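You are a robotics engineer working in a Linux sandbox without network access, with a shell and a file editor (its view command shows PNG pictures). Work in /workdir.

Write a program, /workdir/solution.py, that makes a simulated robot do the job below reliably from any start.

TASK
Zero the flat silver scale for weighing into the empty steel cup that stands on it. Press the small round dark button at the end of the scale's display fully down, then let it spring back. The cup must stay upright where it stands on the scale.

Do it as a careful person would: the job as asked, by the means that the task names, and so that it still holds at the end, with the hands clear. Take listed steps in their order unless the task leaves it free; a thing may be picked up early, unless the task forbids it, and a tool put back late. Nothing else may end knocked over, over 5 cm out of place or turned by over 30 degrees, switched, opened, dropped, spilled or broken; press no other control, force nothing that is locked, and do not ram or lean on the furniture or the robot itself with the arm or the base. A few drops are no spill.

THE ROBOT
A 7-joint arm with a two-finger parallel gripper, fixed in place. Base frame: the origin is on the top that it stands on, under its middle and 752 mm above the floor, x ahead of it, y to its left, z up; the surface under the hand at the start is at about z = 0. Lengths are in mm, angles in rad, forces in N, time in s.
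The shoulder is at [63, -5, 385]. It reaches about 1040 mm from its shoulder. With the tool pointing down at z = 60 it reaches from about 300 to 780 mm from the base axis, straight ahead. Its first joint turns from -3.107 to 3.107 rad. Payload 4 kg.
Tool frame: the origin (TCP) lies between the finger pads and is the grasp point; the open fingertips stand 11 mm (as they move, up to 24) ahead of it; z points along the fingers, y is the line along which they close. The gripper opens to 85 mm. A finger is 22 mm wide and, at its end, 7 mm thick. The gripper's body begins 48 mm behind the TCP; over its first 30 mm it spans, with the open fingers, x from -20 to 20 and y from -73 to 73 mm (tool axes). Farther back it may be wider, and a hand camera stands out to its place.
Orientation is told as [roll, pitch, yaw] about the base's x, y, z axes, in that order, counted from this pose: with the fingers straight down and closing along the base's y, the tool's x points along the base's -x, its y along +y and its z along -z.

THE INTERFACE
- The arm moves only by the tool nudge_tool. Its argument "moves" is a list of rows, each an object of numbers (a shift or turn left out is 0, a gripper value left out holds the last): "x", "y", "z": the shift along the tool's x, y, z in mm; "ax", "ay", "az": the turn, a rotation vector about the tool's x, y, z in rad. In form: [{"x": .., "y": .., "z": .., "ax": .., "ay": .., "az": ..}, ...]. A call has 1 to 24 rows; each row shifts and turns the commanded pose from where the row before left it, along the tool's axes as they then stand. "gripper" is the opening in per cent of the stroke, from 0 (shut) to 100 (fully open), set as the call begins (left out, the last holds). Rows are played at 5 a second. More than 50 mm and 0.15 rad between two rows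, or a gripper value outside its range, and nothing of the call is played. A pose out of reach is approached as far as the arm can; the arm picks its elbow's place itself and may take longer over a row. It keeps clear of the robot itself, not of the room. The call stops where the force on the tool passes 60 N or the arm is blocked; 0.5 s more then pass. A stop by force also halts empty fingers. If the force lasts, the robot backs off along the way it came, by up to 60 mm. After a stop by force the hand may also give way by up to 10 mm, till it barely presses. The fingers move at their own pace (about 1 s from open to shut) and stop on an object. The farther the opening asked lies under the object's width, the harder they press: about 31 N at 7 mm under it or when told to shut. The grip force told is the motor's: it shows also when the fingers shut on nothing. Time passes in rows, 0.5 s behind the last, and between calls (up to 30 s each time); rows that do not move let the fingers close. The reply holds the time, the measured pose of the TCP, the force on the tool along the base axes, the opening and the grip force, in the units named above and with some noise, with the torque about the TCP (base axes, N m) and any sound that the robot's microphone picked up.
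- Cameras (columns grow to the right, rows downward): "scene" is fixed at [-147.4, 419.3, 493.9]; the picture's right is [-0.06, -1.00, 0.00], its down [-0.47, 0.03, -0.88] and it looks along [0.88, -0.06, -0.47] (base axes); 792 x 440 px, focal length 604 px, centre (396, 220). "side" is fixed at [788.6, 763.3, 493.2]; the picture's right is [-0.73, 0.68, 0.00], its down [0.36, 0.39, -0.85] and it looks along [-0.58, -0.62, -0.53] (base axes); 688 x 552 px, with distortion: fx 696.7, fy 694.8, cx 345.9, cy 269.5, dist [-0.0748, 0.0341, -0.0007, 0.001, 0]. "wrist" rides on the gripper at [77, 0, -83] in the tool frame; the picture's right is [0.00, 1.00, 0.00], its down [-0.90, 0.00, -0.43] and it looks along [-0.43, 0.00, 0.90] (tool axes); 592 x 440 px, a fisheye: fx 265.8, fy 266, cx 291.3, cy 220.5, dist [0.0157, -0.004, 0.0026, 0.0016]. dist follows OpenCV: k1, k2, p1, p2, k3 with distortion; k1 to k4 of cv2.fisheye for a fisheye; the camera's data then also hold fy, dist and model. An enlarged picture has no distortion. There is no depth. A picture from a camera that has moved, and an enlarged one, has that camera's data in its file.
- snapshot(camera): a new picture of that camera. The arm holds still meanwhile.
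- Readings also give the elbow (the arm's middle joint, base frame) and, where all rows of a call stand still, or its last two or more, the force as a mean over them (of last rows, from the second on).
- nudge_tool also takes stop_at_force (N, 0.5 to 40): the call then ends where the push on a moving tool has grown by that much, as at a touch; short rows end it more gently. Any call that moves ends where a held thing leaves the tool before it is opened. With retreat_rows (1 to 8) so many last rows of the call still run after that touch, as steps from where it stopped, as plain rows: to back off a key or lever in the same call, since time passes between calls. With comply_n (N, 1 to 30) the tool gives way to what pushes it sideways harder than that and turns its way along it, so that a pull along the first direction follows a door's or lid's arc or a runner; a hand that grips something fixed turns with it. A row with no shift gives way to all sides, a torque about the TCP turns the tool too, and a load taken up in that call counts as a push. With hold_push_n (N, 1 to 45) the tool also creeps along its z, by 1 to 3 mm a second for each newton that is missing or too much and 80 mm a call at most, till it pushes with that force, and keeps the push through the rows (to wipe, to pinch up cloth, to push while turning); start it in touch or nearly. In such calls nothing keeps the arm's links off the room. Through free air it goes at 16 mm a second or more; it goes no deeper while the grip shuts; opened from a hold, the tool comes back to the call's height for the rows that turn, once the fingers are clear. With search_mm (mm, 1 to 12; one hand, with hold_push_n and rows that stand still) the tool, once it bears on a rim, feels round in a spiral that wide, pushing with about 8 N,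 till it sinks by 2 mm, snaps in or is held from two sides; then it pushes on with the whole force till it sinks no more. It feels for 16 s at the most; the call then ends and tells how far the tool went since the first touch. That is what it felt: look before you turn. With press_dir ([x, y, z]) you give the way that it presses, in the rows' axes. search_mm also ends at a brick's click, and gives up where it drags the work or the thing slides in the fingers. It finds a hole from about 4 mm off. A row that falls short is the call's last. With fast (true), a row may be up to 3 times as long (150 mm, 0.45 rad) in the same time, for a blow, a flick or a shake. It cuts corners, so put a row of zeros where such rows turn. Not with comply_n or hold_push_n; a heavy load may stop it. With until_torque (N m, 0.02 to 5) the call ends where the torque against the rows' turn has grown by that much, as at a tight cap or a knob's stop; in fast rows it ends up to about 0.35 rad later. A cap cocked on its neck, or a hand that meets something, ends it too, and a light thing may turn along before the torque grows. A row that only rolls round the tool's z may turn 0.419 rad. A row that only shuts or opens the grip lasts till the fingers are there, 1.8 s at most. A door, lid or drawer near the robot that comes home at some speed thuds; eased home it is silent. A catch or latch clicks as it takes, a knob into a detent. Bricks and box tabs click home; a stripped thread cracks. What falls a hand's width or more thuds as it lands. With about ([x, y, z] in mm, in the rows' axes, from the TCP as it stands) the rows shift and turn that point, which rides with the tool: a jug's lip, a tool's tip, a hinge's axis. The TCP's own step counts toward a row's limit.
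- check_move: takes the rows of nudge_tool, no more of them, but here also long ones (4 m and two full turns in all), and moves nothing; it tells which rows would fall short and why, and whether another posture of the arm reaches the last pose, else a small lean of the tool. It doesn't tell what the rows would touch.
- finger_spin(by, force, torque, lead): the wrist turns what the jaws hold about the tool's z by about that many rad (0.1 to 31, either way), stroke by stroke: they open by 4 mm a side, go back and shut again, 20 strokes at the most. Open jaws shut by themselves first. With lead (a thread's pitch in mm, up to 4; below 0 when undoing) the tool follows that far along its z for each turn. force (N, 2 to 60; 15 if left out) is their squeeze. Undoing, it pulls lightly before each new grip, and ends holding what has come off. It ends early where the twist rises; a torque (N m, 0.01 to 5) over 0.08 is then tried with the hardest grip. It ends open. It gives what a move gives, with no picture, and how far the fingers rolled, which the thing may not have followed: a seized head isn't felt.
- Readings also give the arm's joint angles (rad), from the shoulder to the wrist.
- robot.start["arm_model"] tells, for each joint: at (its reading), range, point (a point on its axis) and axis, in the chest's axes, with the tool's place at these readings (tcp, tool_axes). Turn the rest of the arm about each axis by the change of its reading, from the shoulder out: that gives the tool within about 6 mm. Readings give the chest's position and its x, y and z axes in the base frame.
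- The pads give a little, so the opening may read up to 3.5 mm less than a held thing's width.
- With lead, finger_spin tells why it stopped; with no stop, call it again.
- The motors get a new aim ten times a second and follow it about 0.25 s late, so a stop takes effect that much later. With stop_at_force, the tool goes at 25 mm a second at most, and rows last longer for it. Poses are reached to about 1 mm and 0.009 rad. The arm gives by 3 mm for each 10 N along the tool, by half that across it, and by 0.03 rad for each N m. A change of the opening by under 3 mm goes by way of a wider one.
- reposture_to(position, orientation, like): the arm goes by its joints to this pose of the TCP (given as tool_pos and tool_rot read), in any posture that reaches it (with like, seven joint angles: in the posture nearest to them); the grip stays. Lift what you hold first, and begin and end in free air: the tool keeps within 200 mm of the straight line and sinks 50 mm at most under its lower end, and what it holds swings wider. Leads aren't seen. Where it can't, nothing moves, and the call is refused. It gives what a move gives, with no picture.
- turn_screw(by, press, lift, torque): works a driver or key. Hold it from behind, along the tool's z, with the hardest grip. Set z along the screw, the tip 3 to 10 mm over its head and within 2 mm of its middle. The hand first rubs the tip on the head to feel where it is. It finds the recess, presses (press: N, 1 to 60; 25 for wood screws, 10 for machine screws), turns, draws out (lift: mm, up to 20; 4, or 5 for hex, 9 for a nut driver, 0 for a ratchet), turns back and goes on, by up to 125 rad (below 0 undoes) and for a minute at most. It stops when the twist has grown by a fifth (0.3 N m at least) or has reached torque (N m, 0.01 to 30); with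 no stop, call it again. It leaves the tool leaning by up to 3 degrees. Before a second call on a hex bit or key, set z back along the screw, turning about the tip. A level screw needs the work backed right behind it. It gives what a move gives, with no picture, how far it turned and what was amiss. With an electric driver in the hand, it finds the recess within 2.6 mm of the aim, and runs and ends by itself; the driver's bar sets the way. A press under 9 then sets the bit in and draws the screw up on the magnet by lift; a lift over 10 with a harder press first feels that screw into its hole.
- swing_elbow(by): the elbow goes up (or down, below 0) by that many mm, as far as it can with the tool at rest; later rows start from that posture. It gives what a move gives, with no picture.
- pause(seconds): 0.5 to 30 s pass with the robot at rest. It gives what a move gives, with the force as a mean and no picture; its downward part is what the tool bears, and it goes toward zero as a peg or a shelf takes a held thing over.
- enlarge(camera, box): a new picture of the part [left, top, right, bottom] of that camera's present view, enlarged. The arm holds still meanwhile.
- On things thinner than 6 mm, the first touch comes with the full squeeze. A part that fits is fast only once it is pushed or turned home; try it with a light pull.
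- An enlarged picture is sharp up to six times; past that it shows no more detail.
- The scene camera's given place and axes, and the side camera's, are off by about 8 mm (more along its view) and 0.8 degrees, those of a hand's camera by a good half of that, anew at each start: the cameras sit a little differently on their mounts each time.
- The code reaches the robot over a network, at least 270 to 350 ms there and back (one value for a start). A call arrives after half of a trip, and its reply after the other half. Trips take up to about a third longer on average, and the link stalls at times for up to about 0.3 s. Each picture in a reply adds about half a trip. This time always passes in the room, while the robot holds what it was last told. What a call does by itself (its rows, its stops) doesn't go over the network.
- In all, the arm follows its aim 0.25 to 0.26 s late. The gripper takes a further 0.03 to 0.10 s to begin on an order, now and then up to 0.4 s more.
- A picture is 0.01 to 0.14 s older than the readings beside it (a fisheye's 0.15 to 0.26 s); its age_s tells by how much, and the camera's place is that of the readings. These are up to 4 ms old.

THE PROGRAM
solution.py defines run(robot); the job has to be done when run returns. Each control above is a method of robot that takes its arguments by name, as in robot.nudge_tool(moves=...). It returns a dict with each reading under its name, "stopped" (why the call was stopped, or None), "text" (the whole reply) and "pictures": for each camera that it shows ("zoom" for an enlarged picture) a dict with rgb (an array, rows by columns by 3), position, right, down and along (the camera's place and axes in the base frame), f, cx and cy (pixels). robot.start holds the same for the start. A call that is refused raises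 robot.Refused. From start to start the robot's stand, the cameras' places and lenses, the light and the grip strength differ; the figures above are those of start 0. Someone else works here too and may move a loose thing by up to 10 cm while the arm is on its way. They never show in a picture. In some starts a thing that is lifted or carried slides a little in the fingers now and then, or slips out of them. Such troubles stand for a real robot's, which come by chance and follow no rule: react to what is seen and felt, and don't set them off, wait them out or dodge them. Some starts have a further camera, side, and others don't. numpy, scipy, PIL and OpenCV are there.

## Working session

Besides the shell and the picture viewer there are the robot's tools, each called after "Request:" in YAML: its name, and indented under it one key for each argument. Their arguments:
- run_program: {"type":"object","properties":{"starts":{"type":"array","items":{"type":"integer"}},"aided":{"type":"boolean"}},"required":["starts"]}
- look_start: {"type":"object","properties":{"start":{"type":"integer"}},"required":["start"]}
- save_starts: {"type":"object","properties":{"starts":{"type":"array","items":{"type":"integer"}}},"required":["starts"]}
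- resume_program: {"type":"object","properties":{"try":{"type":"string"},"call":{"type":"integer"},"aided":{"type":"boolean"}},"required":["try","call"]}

Start 0 reads:
t: 0.0
tool_pos: [458.6, 320.4, 236.8]
tool_rot: [0.0, 0.0, 0.0]
contact_force: [-0.5, 0.7, -0.6]
torque: [0.04, 0.01, 0.03]
width: 85.2
finger_force: 0.0
joint angles: [0.515, 0.66, -0.264, 1.518, 0.192, 0.988, 2.311]
elbow: [285.9, 119.8, 718.6]
chest position: [-0.0, 0.1, 384.8]
chest axes: [[1.0, 0.0, 0.0], [0.0, 1.0, 0.0], [0.0, 0.0, 1.0]]
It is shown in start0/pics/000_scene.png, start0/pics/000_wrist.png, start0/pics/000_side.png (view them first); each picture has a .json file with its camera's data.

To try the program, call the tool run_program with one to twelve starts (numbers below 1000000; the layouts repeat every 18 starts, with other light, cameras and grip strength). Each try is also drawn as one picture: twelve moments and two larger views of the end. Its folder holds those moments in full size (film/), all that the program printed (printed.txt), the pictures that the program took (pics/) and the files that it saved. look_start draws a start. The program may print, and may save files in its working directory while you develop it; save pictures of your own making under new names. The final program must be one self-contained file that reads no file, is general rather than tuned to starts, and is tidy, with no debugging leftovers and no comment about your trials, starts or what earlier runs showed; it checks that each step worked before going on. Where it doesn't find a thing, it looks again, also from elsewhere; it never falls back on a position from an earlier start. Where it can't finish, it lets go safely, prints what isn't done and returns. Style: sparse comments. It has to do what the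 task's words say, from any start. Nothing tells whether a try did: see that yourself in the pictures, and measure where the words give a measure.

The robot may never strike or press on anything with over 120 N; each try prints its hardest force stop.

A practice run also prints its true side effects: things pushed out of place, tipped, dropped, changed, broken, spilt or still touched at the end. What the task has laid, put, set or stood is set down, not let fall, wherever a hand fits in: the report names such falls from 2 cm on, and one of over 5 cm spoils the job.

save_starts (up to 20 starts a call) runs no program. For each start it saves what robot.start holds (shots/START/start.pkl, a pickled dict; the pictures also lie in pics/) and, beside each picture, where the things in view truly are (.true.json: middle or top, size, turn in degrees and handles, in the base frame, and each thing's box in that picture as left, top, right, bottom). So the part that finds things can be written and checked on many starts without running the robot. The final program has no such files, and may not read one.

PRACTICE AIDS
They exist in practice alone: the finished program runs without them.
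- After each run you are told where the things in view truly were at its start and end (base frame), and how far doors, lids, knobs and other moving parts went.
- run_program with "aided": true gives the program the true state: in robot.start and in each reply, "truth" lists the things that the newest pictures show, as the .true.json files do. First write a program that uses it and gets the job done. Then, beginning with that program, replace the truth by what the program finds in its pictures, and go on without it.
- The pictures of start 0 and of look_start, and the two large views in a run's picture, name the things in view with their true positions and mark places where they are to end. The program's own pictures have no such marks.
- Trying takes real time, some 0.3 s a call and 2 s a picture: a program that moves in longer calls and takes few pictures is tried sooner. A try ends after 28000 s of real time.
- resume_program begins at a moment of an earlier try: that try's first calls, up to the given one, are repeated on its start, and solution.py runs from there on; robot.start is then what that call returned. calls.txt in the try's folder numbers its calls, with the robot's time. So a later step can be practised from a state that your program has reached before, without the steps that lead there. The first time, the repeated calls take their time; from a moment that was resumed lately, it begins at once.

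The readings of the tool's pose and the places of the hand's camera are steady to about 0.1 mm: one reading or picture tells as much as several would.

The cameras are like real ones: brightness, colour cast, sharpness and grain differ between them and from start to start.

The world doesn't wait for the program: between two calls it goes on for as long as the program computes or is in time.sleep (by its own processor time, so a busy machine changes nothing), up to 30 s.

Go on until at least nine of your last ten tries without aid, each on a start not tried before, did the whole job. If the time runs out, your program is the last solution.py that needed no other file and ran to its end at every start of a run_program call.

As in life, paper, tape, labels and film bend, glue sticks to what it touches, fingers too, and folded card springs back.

```bash
cd /workdir; ls -laR . | head -50; cat start0/pics/*.json
```

```text
.:
total 16
drwxr-xr-x  4 agent agent 4096 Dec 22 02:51 .
drwxr-xr-x 22 root  root  4096 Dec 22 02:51 ..
drwxr-xr-x  2 agent agent 4096 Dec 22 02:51 pics
drwxr-xr-x  3 agent agent 4096 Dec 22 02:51 start0

./pics:
total 8
drwxr-xr-x 2 agent agent 4096 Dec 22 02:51 .
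drwxr-xr-x 4 agent agent 4096 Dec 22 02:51 ..

./start0:
total 12
drwxr-xr-x 3 agent agent 4096 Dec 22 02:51 .
drwxr-xr-x 4 agent agent 4096 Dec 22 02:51 ..
drwxr-xr-x 2 agent agent 4096 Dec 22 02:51 pics

./start0/pics:
total 1240
drwxr-xr-x 2 agent agent   4096 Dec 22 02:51 .
drwxr-xr-x 3 agent agent   4096 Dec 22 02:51 ..
-rw-r--r-- 1 agent agent    197 Jan  1  1970 000_scene.json
-rw-r--r-- 1 agent agent 444953 Jan  1  1970 000_scene.png
-rw-r--r-- 1 agent agent    273 Jan  1  1970 000_side.json
-rw-r--r-- 1 agent agent 485743 Jan  1  1970 000_side.png
-rw-r--r-- 1 agent agent    267 Jan  1  1970 000_wrist.json
-rw-r--r-- 1 agent agent 312061 Jan  1  1970 000_wrist.png
{"position": [-147.4, 419.3, 493.9], "right": [-0.0648, -0.9979, 0.0], "down": [-0.4707, 0.0306, -0.8818], "along": [0.8799, -0.0572, -0.4717], "f": 604.4, "cx": 396.0, "cy": 220.0, "age_s": 0.067}{"position": [788.6, 763.3, 493.2], "right": [-0.7325, 0.6808, 0.0], "down": [0.3638, 0.3914, -0.8453], "along": [-0.5755, -0.6191, -0.5343], "f": 696.7, "cx": 345.9, "cy": 269.5, "fy": 694.8, "dist": [-0.0748, 0.0341, -0.0007, 0.001, 0], "model": "radial", "age_s": 0.065}{"position": [382.5, 320.3, 320.3], "right": [0.0018, 1.0, 0.0012], "down": [0.9028, -0.0022, 0.4299], "along": [0.4299, 0.0003, -0.9028], "f": 265.8, "cx": 291.3, "cy": 220.5, "fy": 266.0, "dist": [0.0157, -0.004, 0.0026, 0.0016], "model": "fisheye", "age_s": 0.226}
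```

View /workdir/start0/pics/000_scene.png

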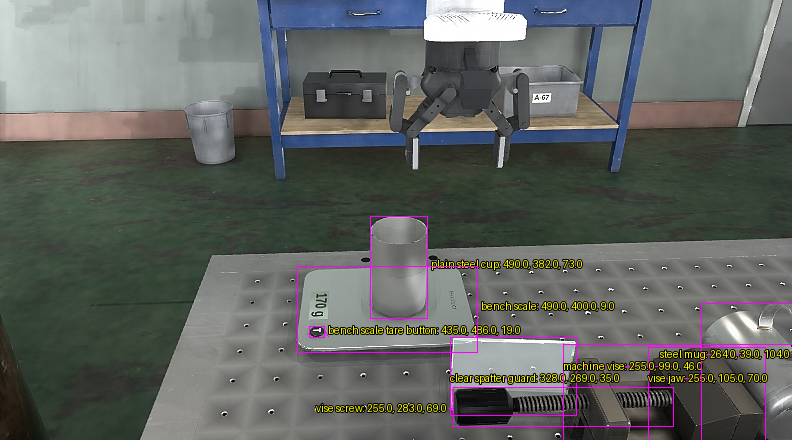

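View /workdir/start0/pics/000_wrist.png

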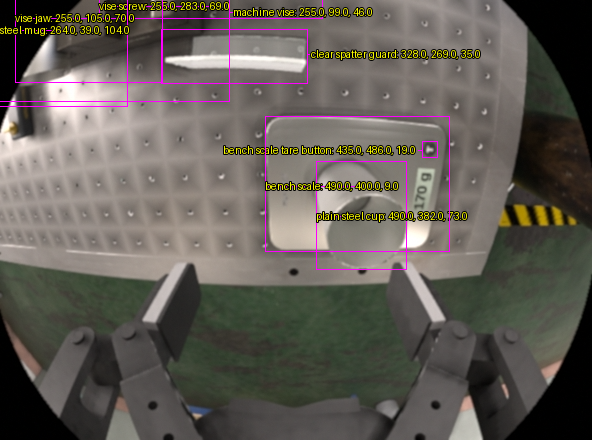

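View /workdir/start0/pics/000_side.png

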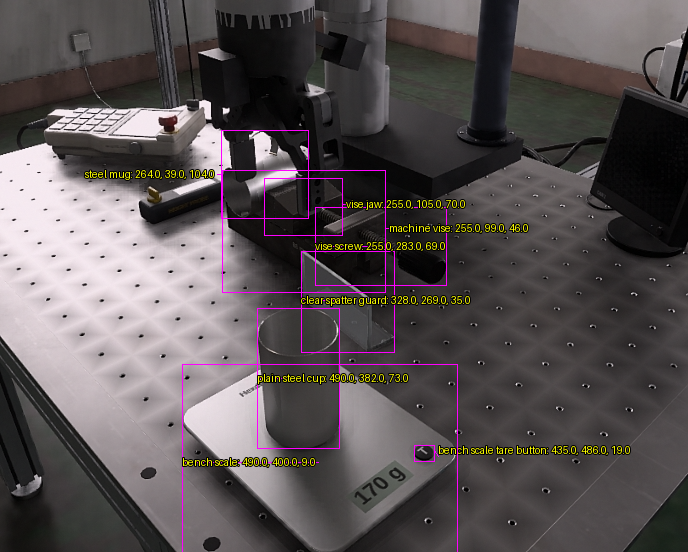

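Request:
save_starts:
  starts: [0,1,2,3,4,5,6,7,8,9,10,11,12,13,14,15,16,17]

```text
shots/0: start.pkl, pics/000_scene.true.json, pics/000_wrist.true.json, pics/000_side.true.json
shots/1: start.pkl, pics/000_scene.true.json, pics/000_wrist.true.json, pics/000_side.true.json
shots/2: start.pkl, pics/000_scene.true.json, pics/000_wrist.true.json, pics/000_side.true.json
shots/3: start.pkl, pics/000_scene.true.json, pics/000_wrist.true.json, pics/000_side.true.json
shots/4: start.pkl, pics/000_scene.true.json, pics/000_wrist.true.json, pics/000_side.true.json
shots/5: start.pkl, pics/000_scene.true.json, pics/000_wrist.true.json, pics/000_side.true.json
shots/6: start.pkl, pics/000_scene.true.json, pics/000_wrist.true.json, pics/000_side.true.json
shots/7: start.pkl, pics/000_scene.true.json, pics/000_wrist.true.json, pics/000_side.true.json
shots/8: start.pkl, pics/000_scene.true.json, pics/000_wrist.true.json, pics/000_side.true.json
shots/9: start.pkl, pics/000_scene.true.json, pics/000_wrist.true.json, pics/000_side.true.json
shots/10: start.pkl, pics/000_scene.true.json, pics/000_wrist.true.json, pics/000_side.true.json
shots/11: start.pkl, pics/000_scene.true.json, pics/000_wrist.true.json, pics/000_side.true.json
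shots/12: start.pkl, pics/000_scene.true.json, pics/000_wrist.true.json, pics/000_side.true.json
shots/13: start.pkl, pics/000_scene.true.json, pics/000_wrist.true.json, pics/000_side.true.json
shots/14: start.pkl, pics/000_scene.true.json, pics/000_wrist.true.json, pics/000_side.true.json
shots/15: start.pkl, pics/000_scene.true.json, pics/000_wrist.true.json, pics/000_side.true.json
shots/16: start.pkl, pics/000_scene.true.json, pics/000_wrist.true.json, pics/000_side.true.json
shots/17: start.pkl, pics/000_scene.true.json, pics/000_wrist.true.json, pics/000_side.true.json
```

```bash
cd /workdir; ls -R shots | head -40; cat shots/0/pics/*.true.json; nproc; python3 -c "import cv2,sys,scipy,numpy;print(cv2.__version__,sys.version,scipy.__version__,numpy.__version__)"; pip list 2>/dev/null
```

```text
shots:
0
1
10
11
12
13
14
15
16
17
2
3
4
5
6
7
8
9

shots/0:
pics
start.pkl

shots/0/pics:
000_scene.json
000_scene.png
000_scene.true.json
000_side.json
000_side.png
000_side.true.json
000_wrist.json
000_wrist.png
000_wrist.true.json

shots/1:
pics
start.pkl

shots/1/pics:
{"time_s": 0.0, "things": [{"name": "bench scale tare button", "centre": [435.0, 486.0, 19.0], "handles": [[435.0, 486.0, 21.0]], "moves": "slides", "axis": [0.0, 0.0, -1.0], "now": -0.0, "shut_open": [0.0, 2.0], "box": [309, 326, 324, 337]}, {"name": "plain steel cup", "centre": [490.0, 382.0, 73.0], "size": [70.0, 70.0, 110.0], "yaw": 90.0, "tilt": 0, "foot_top_z": [18.0, 128.0], "box": [370, 216, 427, 318]}, {"name": "bench scale", "centre": [490.0, 400.0, 9.0], "size": [170.0, 220.0, 18.0], "yaw": -180.0, "tilt": 0, "foot_top_z": [0.0, 18.0], "box": [297, 266, 477, 352]}, {"name": "clear spatter guard", "centre": [328.0, 269.0, 35.0], "size": [130.0, 38.0, 70.0], "yaw": 84.0, "tilt": 0, "foot_top_z":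 [0.0, 70.0], "box": [450, 337, 576, 415]}, {"name": "vise screw", "centre": [255.0, 283.0, 69.0], "handles": [[255.0, 320.0, 69.0]], "moves": "turns", "axis": [0.0, 1.0, 0.0], "pivot": [255.0, 316.0, 69.0], "now": 0.0, "shut_open": [0.0, 360.0], "box": [453, 387, 673, 426]}, {"name": "vise jaw", "centre": [255.0, 105.0, 70.0], "moves": "slides", "axis": [0.0, 1.0, 0.0], "now": 0.0, "shut_open": [-70.0, 36.0], "box": [648, 347, 765, 440]}, {"name": "machine vise", "centre": [255.0, 99.0, 46.0], "size": [238.0, 88.0, 92.0], "yaw": 90.0, "tilt": 0, "foot_top_z": [0.0, 92.0], "box": [563, 344, 792, 440]}, {"name": "steel mug", "centre": [264.0, 39.0, 104.0], "size": [109.0, 70.0, 110.0], "yaw": -90.0, "tilt": 90, "foot_top_z": [45.0, 163.0], "box": [701, 303, 792, 440]}]}{"time_s": 0.0, "things": [{"name": "bench scale tare button", "centre": [435.0, 486.0, 19.0], "handles": [[435.0, 486.0, 21.0]], "moves": "slides", "axis": [0.0, 0.0, -1.0], "now": -0.0, "shut_open": [0.0, 2.0], "box": [414, 445, 434, 461]}, {"name": "plain steel cup", "centre": [490.0, 382.0, 73.0], "size": [70.0, 70.0, 110.0], "yaw": 90.0, "tilt": 0, "foot_top_z": [18.0, 128.0], "box": [257, 308, 339, 448]}, {"name": "bench scale", "centre": [490.0, 400.0, 9.0], "size": [170.0, 220.0, 18.0], "yaw": -180.0, "tilt": 0, "foot_top_z": [0.0, 18.0], "box": [182, 364, 457, 556]}, {"name": "clear spatter guard", "centre": [328.0, 269.0, 35.0], "size": [130.0, 38.0, 70.0], "yaw": 84.0, "tilt": 0, "foot_top_z": [0.0, 70.0], "box": [301, 251, 394, 352]}, {"name": "vise screw", "centre": [255.0, 283.0, 69.0], "handles": [[255.0, 320.0, 69.0]], "moves": "turns", "axis": [0.0, 1.0, 0.0], "pivot": [255.0, 316.0, 69.0], "now": 0.0, "shut_open": [0.0, 360.0], "box": [315, 207, 446, 285]}, {"name": "vise jaw", "centre": [255.0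, 105.0, 70.0], "moves": "slides", "axis": [0.0, 1.0, 0.0], "now": 0.0, "shut_open": [-70.0, 36.0], "box": [264, 178, 342, 235]}, {"name": "machine vise", "centre": [255.0, 99.0, 46.0], "size": [238.0, 88.0, 92.0], "yaw": 90.0, "tilt": 0, "foot_top_z": [0.0, 92.0], "box": [222, 170, 385, 292]}, {"name": "steel mug", "centre": [264.0, 39.0, 104.0], "size": [109.0, 70.0, 110.0], "yaw": -90.0, "tilt": 90, "foot_top_z": [45.0, 163.0], "box": [221, 130, 308, 218]}]}{"time_s": 0.0, "things": [{"name": "bench scale tare button", "centre": [435.0, 486.0, 19.0], "handles": [[435.0, 486.0, 21.0]], "moves": "slides", "axis": [0.0, 0.0, -1.0], "now": -0.0, "shut_open": [0.0, 2.0], "box": [422, 141, 437, 157]}, {"name": "plain steel cup", "centre": [490.0, 382.0, 73.0], "size": [70.0, 70.0, 110.0], "yaw": 90.0, "tilt": 0, "foot_top_z": [18.0, 128.0], "box": [316, 161, 406, 269]}, {"name": "bench scale", "centre": [490.0, 400.0, 9.0], "size": [170.0, 220.0, 18.0], "yaw": -180.0, "tilt": 0, "foot_top_z": [0.0, 18.0], "box": [265, 116, 449, 251]}, {"name": "clear spatter guard", "centre": [328.0, 269.0, 35.0], "size": [130.0, 38.0, 70.0], "yaw": 84.0, "tilt": 0, "foot_top_z": [0.0, 70.0], "box": [161, 29, 307, 83]}, {"name": "vise screw", "centre": [255.0, 283.0, 69.0], "handles": [[255.0, 320.0, 69.0]], "moves": "turns", "axis": [0.0, 1.0, 0.0], "pivot": [255.0, 316.0, 69.0], "now": 0.0, "shut_open": [0.0, 360.0], "box": [99, -50, 322, 18]}, {"name": "vise jaw", "centre": [255.0, 105.0, 70.0], "moves": "slides", "axis": [0.0, 1.0, 0.0], "now": 0.0, "shut_open": [-70.0, 36.0], "box": [15, -64, 162, 82]}, {"name": "machine vise", "centre": [255.0, 99.0, 46.0], "size": [238.0, 88.0, 92.0], "yaw": 90.0, "tilt": 0, "foot_top_z": [0.0, 92.0], "box": [-2, -73, 229, 101]}, {"name": "steel mug",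 "centre": [264.0, 39.0, 104.0], "size": [109.0, 70.0, 110.0], "yaw": -90.0, "tilt": 90, "foot_top_z": [45.0, 163.0], "box": [-4, -60, 127, 106]}]}2
4.12.0 3.13.15 (main, Aug  5 2026, 12:25:43) [GCC 15.3.0] 1.16.1 2.3.5
```

```bash
cd /workdir; cat > info.py <<'E'
import pickle,json,glob,sys,os
import numpy as np
for s in map(int,sys.argv[1:]):
    d=pickle.load(open(f'shots/{s}/start.pkl','rb'))
    th={}
    for f in glob.glob(f'shots/{s}/pics/*.true.json'):
        for t in json.load(open(f))['things']: th[t['name']]=t
    print('==',s,d['tool_pos'],d['tool_rot'],{k:(v['rgb'].shape[:2],np.round(v['position']).tolist(),round(v['f']),v.get('model')) for k,v in d['pictures'].items()})
    for n,t in th.items():
        print('    ',n,t['centre'],t.get('size'),t.get('yaw'),t.get('handles'),t.get('shut_open'))
E
python3 info.py $(seq 0 17); python3 -c "
import pickle
d=pickle.load(open('shots/0/start.pkl','rb'))
for k,v in d.items():
    if k!='pictures': print(k,repr(v))
for k,v in d['pictures'].items(): print(k,{a:b for a,b in v.items() if a!='rgb'})
"
```

```text
== 0 [458.6, 320.4, 236.8] [0.0, 0.0, 0.0] {'scene': ((440, 792), [-147.0, 419.0, 494.0], 604, None), 'wrist': ((440, 592), [382.0, 320.0, 320.0], 266, 'fisheye'), 'side': ((552, 688), [789.0, 763.0, 493.0], 697, 'radial')}
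     bench scale tare button [435.0, 486.0, 19.0] None None [[435.0, 486.0, 21.0]] [0.0, 2.0]
     plain steel cup [490.0, 382.0, 73.0] [70.0, 70.0, 110.0] 90.0 None None
     bench scale [490.0, 400.0, 9.0] [170.0, 220.0, 18.0] -180.0 None None
     clear spatter guard [328.0, 269.0, 35.0] [130.0, 38.0, 70.0] 84.0 None None
     vise screw [255.0, 283.0, 69.0] None None [[255.0, 320.0, 69.0]] [0.0, 360.0]
     vise jaw [255.0, 105.0, 70.0] None None None [-70.0, 36.0]
     machine vise [255.0, 99.0, 46.0] [238.0, 88.0, 92.0] 90.0 None None
     steel mug [264.0, 39.0, 104.0] [109.0, 70.0, 110.0] -90.0 None None
== 1 [-310.6, 379.2, 245.5] [0.0, 0.0, 0.0] {'scene': ((440, 792), [390.0, 346.0, 759.0], 604, None), 'wrist': ((440, 592), [-387.0, 380.0, 329.0], 266, 'fisheye'), 'side': ((552, 688), [-486.0, 851.0, 626.0], 697, 'radial')}
     bench scale tare button [70.0, 616.0, 19.0] None None [[70.0, 616.0, 21.0]] [0.0, 2.0]
     plain steel cup [182.0, 581.0, 73.0] [70.0, 70.0, 110.0] 135.0 None None
     monitor power button [-255.0, 262.0, 58.0] None None [[-253.0, 263.0, 58.0]] [0.0, 2.0]
     camera monitor [-275.0, 169.0, 106.0] [227.0, 112.0, 212.0] 103.0 None None
     vise screw [86.0, 345.0, 69.0] None None [[60.0, 372.0, 69.0]] [0.0, 360.0]
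== 2 [-108.0, 477.6, 228.9] [0.0, 0.0, 0.0] {'scene': ((440, 792), [416.0, 264.0, 578.0], 604, None), 'wrist': ((440, 592), [-185.0, 477.0, 312.0], 266, 'fisheye'), 'side': ((552, 688), [-426.0, 486.0, 575.0], 697, 'radial')}
     bench scale tare button [35.0, 651.0, 19.0] None None [[35.0, 651.0, 21.0]] [0.0, 2.0]
     plain steel cup [147.0, 617.0, 73.0] [70.0, 70.0, 110.0] 135.0 None None
     vise screw [51.0, 380.0, 69.0] None None [[24.0, 407.0, 69.0]] [0.0, 360.0]
     monitor power button [-290.0, 298.0, 58.0] None None [[-289.0, 298.0, 58.0]] [0.0, 2.0]
     clear spatter guard [113.0, 422.0, 35.0] [130.0, 38.0, 70.0] 129.0 None None
     camera monitor [-310.0, 204.0, 106.0] [227.0, 112.0, 212.0] 103.0 None None
     bench scale [134.0, 629.0, 9.0] [170.0, 220.0, 18.0] -135.0 None None
     vise jaw [177.0, 254.0, 70.0] None None None [-70.0, 36.0]
     machine vise [181.0, 250.0, 46.0] [238.0, 88.0, 92.0] 135.0 None None
     steel mug [230.0, 214.0, 104.0] [109.0, 70.0, 110.0] -45.0 None None
== 3 [512.6, 180.4, 234.8] [0.0, 0.0, 0.0] {'scene': ((440, 792), [-50.0, 576.0, 595.0], 604, None), 'wrist': ((440, 592), [435.0, 180.0, 318.0], 266, 'fisheye'), 'side': ((552, 688), [875.0, 474.0, 595.0], 697, 'radial')}
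     bench scale tare button [435.0, 486.0, 19.0] None None [[435.0, 486.0, 21.0]] [0.0, 2.0]
     plain steel cup [490.0, 382.0, 73.0] [70.0, 70.0, 110.0] 90.0 None None
     clear spatter guard [328.0, 269.0, 35.0] [130.0, 38.0, 70.0] 84.0 None None
     bench scale [490.0, 400.0, 9.0] [170.0, 220.0, 18.0] -180.0 None None
     vise jaw [255.0, 105.0, 70.0] None None None [-70.0, 36.0]
     vise screw [255.0, 283.0, 69.0] None None [[255.0, 320.0, 69.0]] [0.0, 360.0]
     steel mug [264.0, 39.0, 104.0] [109.0, 70.0, 110.0] -90.0 None None
     machine vise [255.0, 99.0, 46.0] [238.0, 88.0, 92.0] 90.0 None None
     probe switch [360.0, -120.0, 37.0] None None [[360.0, -120.0, 43.0]] [0.0, 60.0]
     laser height probe [305.0, -120.0, 15.0] [151.0, 40.0, 30.0] -180.0 None None
== 4 [170.4, 515.9, 253.2] [0.0, 0.0, 0.0] {'scene': ((440, 792), [-321.0, 604.0, 653.0], 604, None), 'wrist': ((440, 592), [93.0, 516.0, 336.0], 266, 'fisheye'), 'side': ((552, 688), [556.0, 620.0, 576.0], 697, 'radial')}
     bench scale tare button [70.0, 616.0, 19.0] None None [[70.0, 616.0, 21.0]] [0.0, 2.0]
     plain steel cup [182.0, 581.0, 73.0] [70.0, 70.0, 110.0] 135.0 None None
     bench scale [170.0, 594.0, 9.0] [170.0, 220.0, 18.0] -135.0 None None
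     clear spatter guard [148.0, 387.0, 35.0] [130.0, 38.0, 70.0] 129.0 None None
     vise screw [86.0, 345.0, 69.0] None None [[60.0, 372.0, 69.0]] [0.0, 360.0]
     vise jaw [212.0, 219.0, 70.0] None None None [-70.0, 36.0]
     machine vise [216.0, 215.0, 46.0] [238.0, 88.0, 92.0] 135.0 None None
     steel mug [265.0, 179.0, 104.0] [109.0, 70.0, 110.0] -45.0 None None
== 5 [306.9, 448.5, 304.0] [0.0, 0.0, 0.0] {'scene': ((440, 792), [614.0, 794.0, 519.0], 604, None), 'wrist': ((440, 592), [230.0, 449.0, 387.0], 266, 'fisheye'), 'side': ((552, 688), [-447.0, 636.0, 519.0], 697, 'radial')}
     bench scale tare button [35.0, 651.0, 19.0] None None [[35.0, 651.0, 21.0]] [0.0, 2.0]
     plain steel cup [147.0, 617.0, 73.0] [70.0, 70.0, 110.0] 135.0 None None
     vise jaw [177.0, 254.0, 70.0] None None None [-70.0, 36.0]
     steel mug [230.0, 214.0, 104.0] [109.0, 70.0, 110.0] -45.0 None None
     clear spatter guard [113.0, 422.0, 35.0] [130.0, 38.0, 70.0] 129.0 None None
     vise screw [51.0, 380.0, 69.0] None None [[24.0, 407.0, 69.0]] [0.0, 360.0]
     machine vise [181.0, 250.0, 46.0] [238.0, 88.0, 92.0] 135.0 None None
     bench scale [134.0, 629.0, 9.0] [170.0, 220.0, 18.0] -135.0 None None
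     probe switch [410.0, 170.0, 37.0] None None [[410.0, 170.0, 43.0]] [0.0, 60.0]
     laser height probe [371.0, 130.0, 15.0] [151.0, 40.0, 30.0] -135.0 None None
== 6 [-25.6, 542.8, 220.6] [0.0, 0.0, 0.0] {'scene': ((440, 792), [82.0, 828.0, 772.0], 604, None), 'wrist': ((440, 592), [-103.0, 542.0, 304.0], 266, 'fisheye'), 'side': ((552, 688), [559.0, 119.0, 772.0], 665, 'radial')}
     bench scale tare button [435.0, 486.0, 19.0] None None [[435.0, 486.0, 21.0]] [0.0, 2.0]
     plain steel cup [490.0, 382.0, 73.0] [70.0, 70.0, 110.0] 90.0 None None
     monitor power button [-45.0, 465.0, 58.0] None None [[-44.0, 465.0, 58.0]] [0.0, 2.0]
     camera monitor [-125.0, 414.0, 106.0] [227.0, 112.0, 212.0] 58.0 None None
     vise screw [255.0, 283.0, 69.0] None None [[255.0, 320.0, 69.0]] [0.0, 360.0]
== 7 [334.2, 259.3, 311.1] [0.0, 0.0, 0.0] {'scene': ((440, 792), [-343.0, 520.0, 638.0], 604, None), 'wrist': ((440, 592), [258.0, 259.0, 394.0], 266, 'fisheye'), 'side': ((552, 688), [577.0, 688.0, 701.0], 689, 'radial')}
     bench scale tare button [70.0, 616.0, 19.0] None None [[70.0, 616.0, 21.0]] [0.0, 2.0]
     plain steel cup [182.0, 581.0, 73.0] [70.0, 70.0, 110.0] 135.0 None None
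     steel mug [265.0, 179.0, 104.0] [109.0, 70.0, 110.0] -45.0 None None
     vise jaw [212.0, 219.0, 70.0] None None None [-70.0, 36.0]
     machine vise [216.0, 215.0, 46.0] [238.0, 88.0, 92.0] 135.0 None None
     probe switch [445.0, 134.0, 37.0] None None [[445.0, 134.0, 43.0]] [0.0, 60.0]
     laser height probe [406.0, 95.0, 15.0] [151.0, 40.0, 30.0] -135.0 None None
     vise screw [86.0, 345.0, 69.0] None None [[60.0, 372.0, 69.0]] [0.0, 360.0]
     clear spatter guard [148.0, 387.0, 35.0] [130.0, 38.0, 70.0] 129.0 None None
     pendant stop button [467.0, -58.0, 84.0] None None [[467.0, -58.0, 89.0]] [0.0, 6.0]
     pendant enabling button [524.0, -35.0, 44.0] None None [[524.0, -32.0, 44.0]] [0.0, 3.0]
== 8 [-8.9, 419.1, 263.0] [0.0, 0.0, 0.0] {'scene': ((440, 792), [-438.0, 774.0, 504.0], 604, None), 'wrist': ((440, 592), [-86.0, 418.0, 347.0], 266, 'fisheye'), 'side': ((552, 688), [499.0, 732.0, 581.0], 697, 'radial')}
     bench scale tare button [35.0, 651.0, 19.0] None None [[35.0, 651.0, 21.0]] [0.0, 2.0]
     plain steel cup [147.0, 617.0, 73.0] [70.0, 70.0, 110.0] 135.0 None None
     vise screw [51.0, 380.0, 69.0] None None [[24.0, 407.0, 69.0]] [0.0, 360.0]
     clear spatter guard [113.0, 422.0, 35.0] [130.0, 38.0, 70.0] 129.0 None None
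     vise jaw [177.0, 254.0, 70.0] None None None [-70.0, 36.0]
     machine vise [181.0, 250.0, 46.0] [238.0, 88.0, 92.0] 135.0 None None
     bench scale [134.0, 629.0, 9.0] [170.0, 220.0, 18.0] -135.0 None None
     steel mug [230.0, 214.0, 104.0] [109.0, 70.0, 110.0] -45.0 None None
     monitor power button [-290.0, 298.0, 58.0] None None [[-289.0, 298.0, 58.0]] [0.0, 2.0]
     camera monitor [-310.0, 204.0, 106.0] [227.0, 112.0, 212.0] 103.0 None None
== 9 [87.4, 492.6, 240.8] [0.002, 0.0, 0.0] {'scene': ((440, 792), [786.0, 261.0, 641.0], 598, None), 'wrist': ((440, 592), [11.0, 493.0, 324.0], 266, 'fisheye'), 'side': ((552, 688), [368.0, -171.0, 545.0], 697, 'radial')}
     bench scale tare button [435.0, 486.0, 19.0] None None [[435.0, 486.0, 21.0]] [0.0, 2.0]
     plain steel cup [490.0, 382.0, 73.0] [70.0, 70.0, 110.0] 90.0 None None
     monitor power button [-45.0, 465.0, 58.0] None None [[-44.0, 465.0, 58.0]] [0.0, 2.0]
     camera monitor [-125.0, 414.0, 106.0] [227.0, 112.0, 212.0] 58.0 None None
     vise screw [255.0, 283.0, 69.0] None None [[255.0, 320.0, 69.0]] [0.0, 360.0]
     clear spatter guard [328.0, 269.0, 35.0] [130.0, 38.0, 70.0] 84.0 None None
== 10 [68.3, 423.2, 242.7] [0.0, 0.0, 0.0] {'scene': ((440, 792), [328.0, 237.0, 675.0], 604, None), 'wrist': ((440, 592), [-8.0, 423.0, 326.0], 266, 'fisheye'), 'side': ((552, 688), [-293.0, 552.0, 680.0], 697, 'radial')}
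     bench scale tare button [70.0, 616.0, 19.0] None None [[70.0, 616.0, 21.0]] [0.0, 2.0]
     plain steel cup [182.0, 581.0, 73.0] [70.0, 70.0, 110.0] 135.0 None None
     vise screw [86.0, 345.0, 69.0] None None [[60.0, 372.0, 69.0]] [0.0, 360.0]
     clear spatter guard [148.0, 387.0, 35.0] [130.0, 38.0, 70.0] 129.0 None None
     vise jaw [212.0, 219.0, 70.0] None None None [-70.0, 36.0]
     bench scale [170.0, 594.0, 9.0] [170.0, 220.0, 18.0] -135.0 None None
     machine vise [216.0, 215.0, 46.0] [238.0, 88.0, 92.0] 135.0 None None
     steel mug [265.0, 179.0, 104.0] [109.0, 70.0, 110.0] -45.0 None None
     monitor power button [-255.0, 262.0, 58.0] None None [[-253.0, 263.0, 58.0]] [0.0, 2.0]
     camera monitor [-275.0, 169.0, 106.0] [227.0, 112.0, 212.0] 103.0 None None
== 11 [-276.6, 422.7, 222.0] [0.0, 0.0, 0.0] {'scene': ((440, 792), [359.0, 349.0, 730.0], 604, None), 'wrist': ((440, 592), [-353.0, 422.0, 305.0], 266, 'fisheye'), 'side': ((552, 688), [-456.0, 690.0, 706.0], 697, 'radial')}
     bench scale tare button [35.0, 651.0, 19.0] None None [[35.0, 651.0, 21.0]] [0.0, 2.0]
     plain steel cup [147.0, 617.0, 73.0] [70.0, 70.0, 110.0] 135.0 None None
     monitor power button [-290.0, 298.0, 58.0] None None [[-289.0, 298.0, 58.0]] [0.0, 2.0]
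     camera monitor [-310.0, 204.0, 106.0] [227.0, 112.0, 212.0] 103.0 None None
     vise screw [51.0, 380.0, 69.0] None None [[24.0, 407.0, 69.0]] [0.0, 360.0]
     clear spatter guard [113.0, 422.0, 35.0] [130.0, 38.0, 70.0] 129.0 None None
== 12 [291.2, 458.8, 286.6] [0.0, 0.0, 0.0] {'scene': ((440, 792), [-406.0, 539.0, 540.0], 604, None), 'wrist': ((440, 592), [215.0, 459.0, 370.0], 266, 'fisheye'), 'side': ((552, 688), [540.0, 814.0, 540.0], 697, 'radial')}
     bench scale tare button [70.0, 616.0, 19.0] None None [[70.0, 616.0, 21.0]] [0.0, 2.0]
     plain steel cup [182.0, 581.0, 73.0] [70.0, 70.0, 110.0] 135.0 None None
     clear spatter guard [148.0, 387.0, 35.0] [130.0, 38.0, 70.0] 129.0 None None
     vise screw [86.0, 345.0, 69.0] None None [[60.0, 372.0, 69.0]] [0.0, 360.0]
     bench scale [170.0, 594.0, 9.0] [170.0, 220.0, 18.0] -135.0 None None
     vise jaw [212.0, 219.0, 70.0] None None None [-70.0, 36.0]
     steel mug [265.0, 179.0, 104.0] [109.0, 70.0, 110.0] -45.0 None None
     machine vise [216.0, 215.0, 46.0] [238.0, 88.0, 92.0] 135.0 None None
     probe switch [445.0, 134.0, 37.0] None None [[445.0, 134.0, 43.0]] [0.0, 60.0]
== 13 [-285.7, 360.7, 307.6] [0.0, 0.0, 0.0] {'scene': ((440, 792), [335.0, 720.0, 772.0], 464, None), 'wrist': ((440, 592), [-362.0, 360.0, 391.0], 266, 'fisheye'), 'side': ((552, 688), [-571.0, 855.0, 1055.0], 697, 'radial')}
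     bench scale tare button [35.0, 651.0, 19.0] None None [[35.0, 651.0, 21.0]] [0.0, 2.0]
     plain steel cup [147.0, 617.0, 73.0] [70.0, 70.0, 110.0] 135.0 None None
     camera monitor [-310.0, 204.0, 106.0] [227.0, 112.0, 212.0] 103.0 None None
     vise screw [51.0, 380.0, 69.0] None None [[24.0, 407.0, 69.0]] [0.0, 360.0]
== 14 [-305.0, 344.3, 230.2] [0.0, 0.0, 0.0] {'scene': ((440, 792), [-600.0, 529.0, 651.0], 604, None), 'wrist': ((440, 592), [-382.0, 345.0, 314.0], 266, 'fisheye'), 'side': ((552, 688), [-205.0, 999.0, 659.0], 697, 'radial')}
     bench scale tare button [35.0, 651.0, 19.0] None None [[35.0, 651.0, 21.0]] [0.0, 2.0]
     plain steel cup [147.0, 617.0, 73.0] [70.0, 70.0, 110.0] 135.0 None None
     camera monitor [-310.0, 204.0, 106.0] [227.0, 112.0, 212.0] 103.0 None None
     vise screw [51.0, 380.0, 69.0] None None [[24.0, 407.0, 69.0]] [0.0, 360.0]
== 15 [-212.2, 397.0, 210.3] [0.0, 0.0, 0.0] {'scene': ((440, 792), [460.0, 821.0, 547.0], 604, None), 'wrist': ((440, 592), [-289.0, 396.0, 294.0], 266, 'fisheye'), 'side': ((552, 688), [-534.0, 601.0, 578.0], 697, 'radial')}
     bench scale tare button [35.0, 651.0, 19.0] None None [[35.0, 651.0, 21.0]] [0.0, 2.0]
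     plain steel cup [147.0, 617.0, 73.0] [70.0, 70.0, 110.0] 135.0 None None
     monitor power button [-290.0, 298.0, 58.0] None None [[-289.0, 298.0, 58.0]] [0.0, 2.0]
     camera monitor [-310.0, 204.0, 106.0] [227.0, 112.0, 212.0] 103.0 None None
     vise screw [51.0, 380.0, 69.0] None None [[24.0, 407.0, 69.0]] [0.0, 360.0]
     clear spatter guard [113.0, 422.0, 35.0] [130.0, 38.0, 70.0] 129.0 None None
     vise jaw [177.0, 254.0, 70.0] None None None [-70.0, 36.0]
== 16 [-243.1, 390.5, 295.0] [0.0, 0.0, 0.0] {'scene': ((440, 792), [507.0, 259.0, 600.0], 604, None), 'wrist': ((440, 592), [-320.0, 390.0, 378.0], 266, 'fisheye'), 'side': ((552, 688), [4.0, 1123.0, 524.0], 697, 'radial')}
     bench scale tare button [35.0, 651.0, 19.0] None None [[35.0, 651.0, 21.0]] [0.0, 2.0]
     plain steel cup [147.0, 617.0, 73.0] [70.0, 70.0, 110.0] 135.0 None None
     monitor power button [-290.0, 298.0, 58.0] None None [[-289.0, 298.0, 58.0]] [0.0, 2.0]
     camera monitor [-310.0, 204.0, 106.0] [227.0, 112.0, 212.0] 103.0 None None
     vise screw [51.0, 380.0, 69.0] None None [[24.0, 407.0, 69.0]] [0.0, 360.0]
== 17 [-152.6, 433.8, 276.3] [0.0, 0.0, 0.0] {'scene': ((440, 792), [-321.0, 806.0, 665.0], 604, None), 'wrist': ((440, 592), [-230.0, 434.0, 360.0], 266, 'fisheye'), 'side': ((552, 688), [443.0, 399.0, 665.0], 697, 'radial')}
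     bench scale tare button [35.0, 651.0, 19.0] None None [[35.0, 651.0, 21.0]] [0.0, 2.0]
     plain steel cup [147.0, 617.0, 73.0] [70.0, 70.0, 110.0] 135.0 None None
     monitor power button [-290.0, 298.0, 58.0] None None [[-289.0, 298.0, 58.0]] [0.0, 2.0]
     vise screw [51.0, 380.0, 69.0] None None [[24.0, 407.0, 69.0]] [0.0, 360.0]
     camera monitor [-310.0, 204.0, 106.0] [227.0, 112.0, 212.0] 103.0 None None
     clear spatter guard [113.0, 422.0, 35.0] [130.0, 38.0, 70.0] 129.0 None None
     vise jaw [177.0, 254.0, 70.0] None None None [-70.0, 36.0]
     bench scale [134.0, 629.0, 9.0] [170.0, 220.0, 18.0] -135.0 None None
stopped None
text 't: 0.0\ntool_pos: [458.6, 320.4, 236.8]\ntool_rot: [0.0, 0.0, 0.0]\ncontact_force: [-0.5, 0.7, -0.6]\ntorque: [0.04, 0.01, 0.03]\nwidth: 85.2\nfinger_force: 0.0\njoint angles: [0.515, 0.66, -0.264, 1.518, 0.192, 0.988, 2.311]\nelbow: [285.9, 119.8, 718.6]\nchest position: [-0.0, 0.1, 384.8]\nchest axes: [[1.0, 0.0, 0.0], [0.0, 1.0, 0.0], [0.0, 0.0, 1.0]]'
t 0.0
tool_pos [458.6, 320.4, 236.8]
tool_rot [0.0, 0.0, 0.0]
contact_force [-0.5, 0.7, -0.6]
torque [0.04, 0.01, 0.03]
width 85.2
finger_force 0.0
joint angles [0.515, 0.66, -0.264, 1.518, 0.192, 0.988, 2.311]
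elbow [285.9, 119.8, 718.6]
chest position [-0.0, 0.1, 384.8]
chest axes [[1.0, 0.0, 0.0], [0.0, 1.0, 0.0], [0.0, 0.0, 1.0]]
arm_model {'at': [0.5147, 0.65991, -0.26337, 1.51844, 0.19234, 0.98855, 2.31012], 'range': [[-3.05433, 3.05433], [-2.19911, 2.19911], [-3.05433, 3.05433], [0.03491, 2.53073], [-3.05433, 3.05433], [-2.04204, 2.04204], [-3.05433, 3.05433]], 'point': [[60.0, 0.0, -128.3], [62.6, -4.7, 0.0], [178.1, 53.3, 166.2], [286.1, 121.5, 333.5], [399.3, 254.8, 219.9], [458.8, 320.3, 161.6], [458.7, 320.4, -5.8]], 'axis': [[0.0, 0.0, 1.0], [-0.4923, 0.8704, 0.0], [-0.5336, -0.3018, -0.79], [-0.6543, 0.7392, 0.1596], [-0.563, -0.617, 0.5498], [-0.7388, 0.674, 0.0], [-0.0001, -0.0001, 1.0]], 'slides': [False, False, False, False, False, False, False], 'tcp': [458.7, 320.4, -147.9], 'tool_axes': [[-1.0, 0.0002, -0.0001], [0.0002, 1.0, 0.0001], [0.0001, 0.0001, -1.0]]}
scene {'position': array([-147.4,  419.3,  493.9]), 'right': array([-0.0648, -0.9979,  0.    ]), 'down': array([-0.4707,  0.0306, -0.8818]), 'along': array([ 0.8799, -0.0572, -0.4717]), 'f': 604.4, 'cx': 396.0, 'cy': 220.0, 'age_s': 0.067}
wrist {'position': array([382.5, 320.3, 320.3]), 'right': array([0.0018, 1.    , 0.0012]), 'down': array([ 0.9028, -0.0022,  0.4299]), 'along': array([ 4.299e-01,  3.000e-04, -9.028e-01]), 'f': 265.8, 'cx': 291.3, 'cy': 220.5, 'fy': 266.0, 'dist': array([ 0.0157, -0.004 ,  0.0026,  0.0016]), 'model': 'fisheye', 'age_s': 0.226}
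side {'position': array([788.6, 763.3, 493.2]), 'right': array([-0.7325,  0.6808,  0.    ]), 'down': array([ 0.3638,  0.3914, -0.8453]), 'along': array([-0.5755, -0.6191, -0.5343]), 'f': 696.7, 'cx': 345.9, 'cy': 269.5, 'fy': 694.8, 'dist': array([-0.0748,  0.0341, -0.0007,  0.001 ,  0.    ]), 'model': 'radial', 'age_s': 0.065}
```

```bash
cd /workdir; cat > mont.py <<'E'
import pickle,sys,cv2,numpy as np
cam=sys.argv[1];out=sys.argv[2];ims=[]
for s in map(int,sys.argv[3:]):
    d=pickle.load(open(f'shots/{s}/start.pkl','rb'))
    if cam not in d['pictures']: continue
    im=np.ascontiguousarray(d['pictures'][cam]['rgb'][:,:,::-1])
    k=min(640/im.shape[1],460/im.shape[0]); im=cv2.resize(im,None,fx=k,fy=k,interpolation=cv2.INTER_AREA)
    c=np.zeros((460,640,3),np.uint8); c[:im.shape[0],:im.shape[1]]=im
    cv2.putText(c,str(s),(5,25),0,0.9,(0,255,255),2); ims.append(c)
while len(ims)%3: ims.append(np.zeros_like(ims[0]))
cv2.imwrite(out,np.vstack([np.hstack(ims[i:i+3]) for i in range(0,len(ims),3)]))
E
mkdir -p v; python3 mont.py wrist v/w0.png $(seq 0 8); python3 mont.py wrist v/w1.png $(seq 9 17); python3 mont.py scene v/s0.png $(seq 0 8); python3 mont.py scene v/s1.png $(seq 9 17)
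```

```text
(no output)
```

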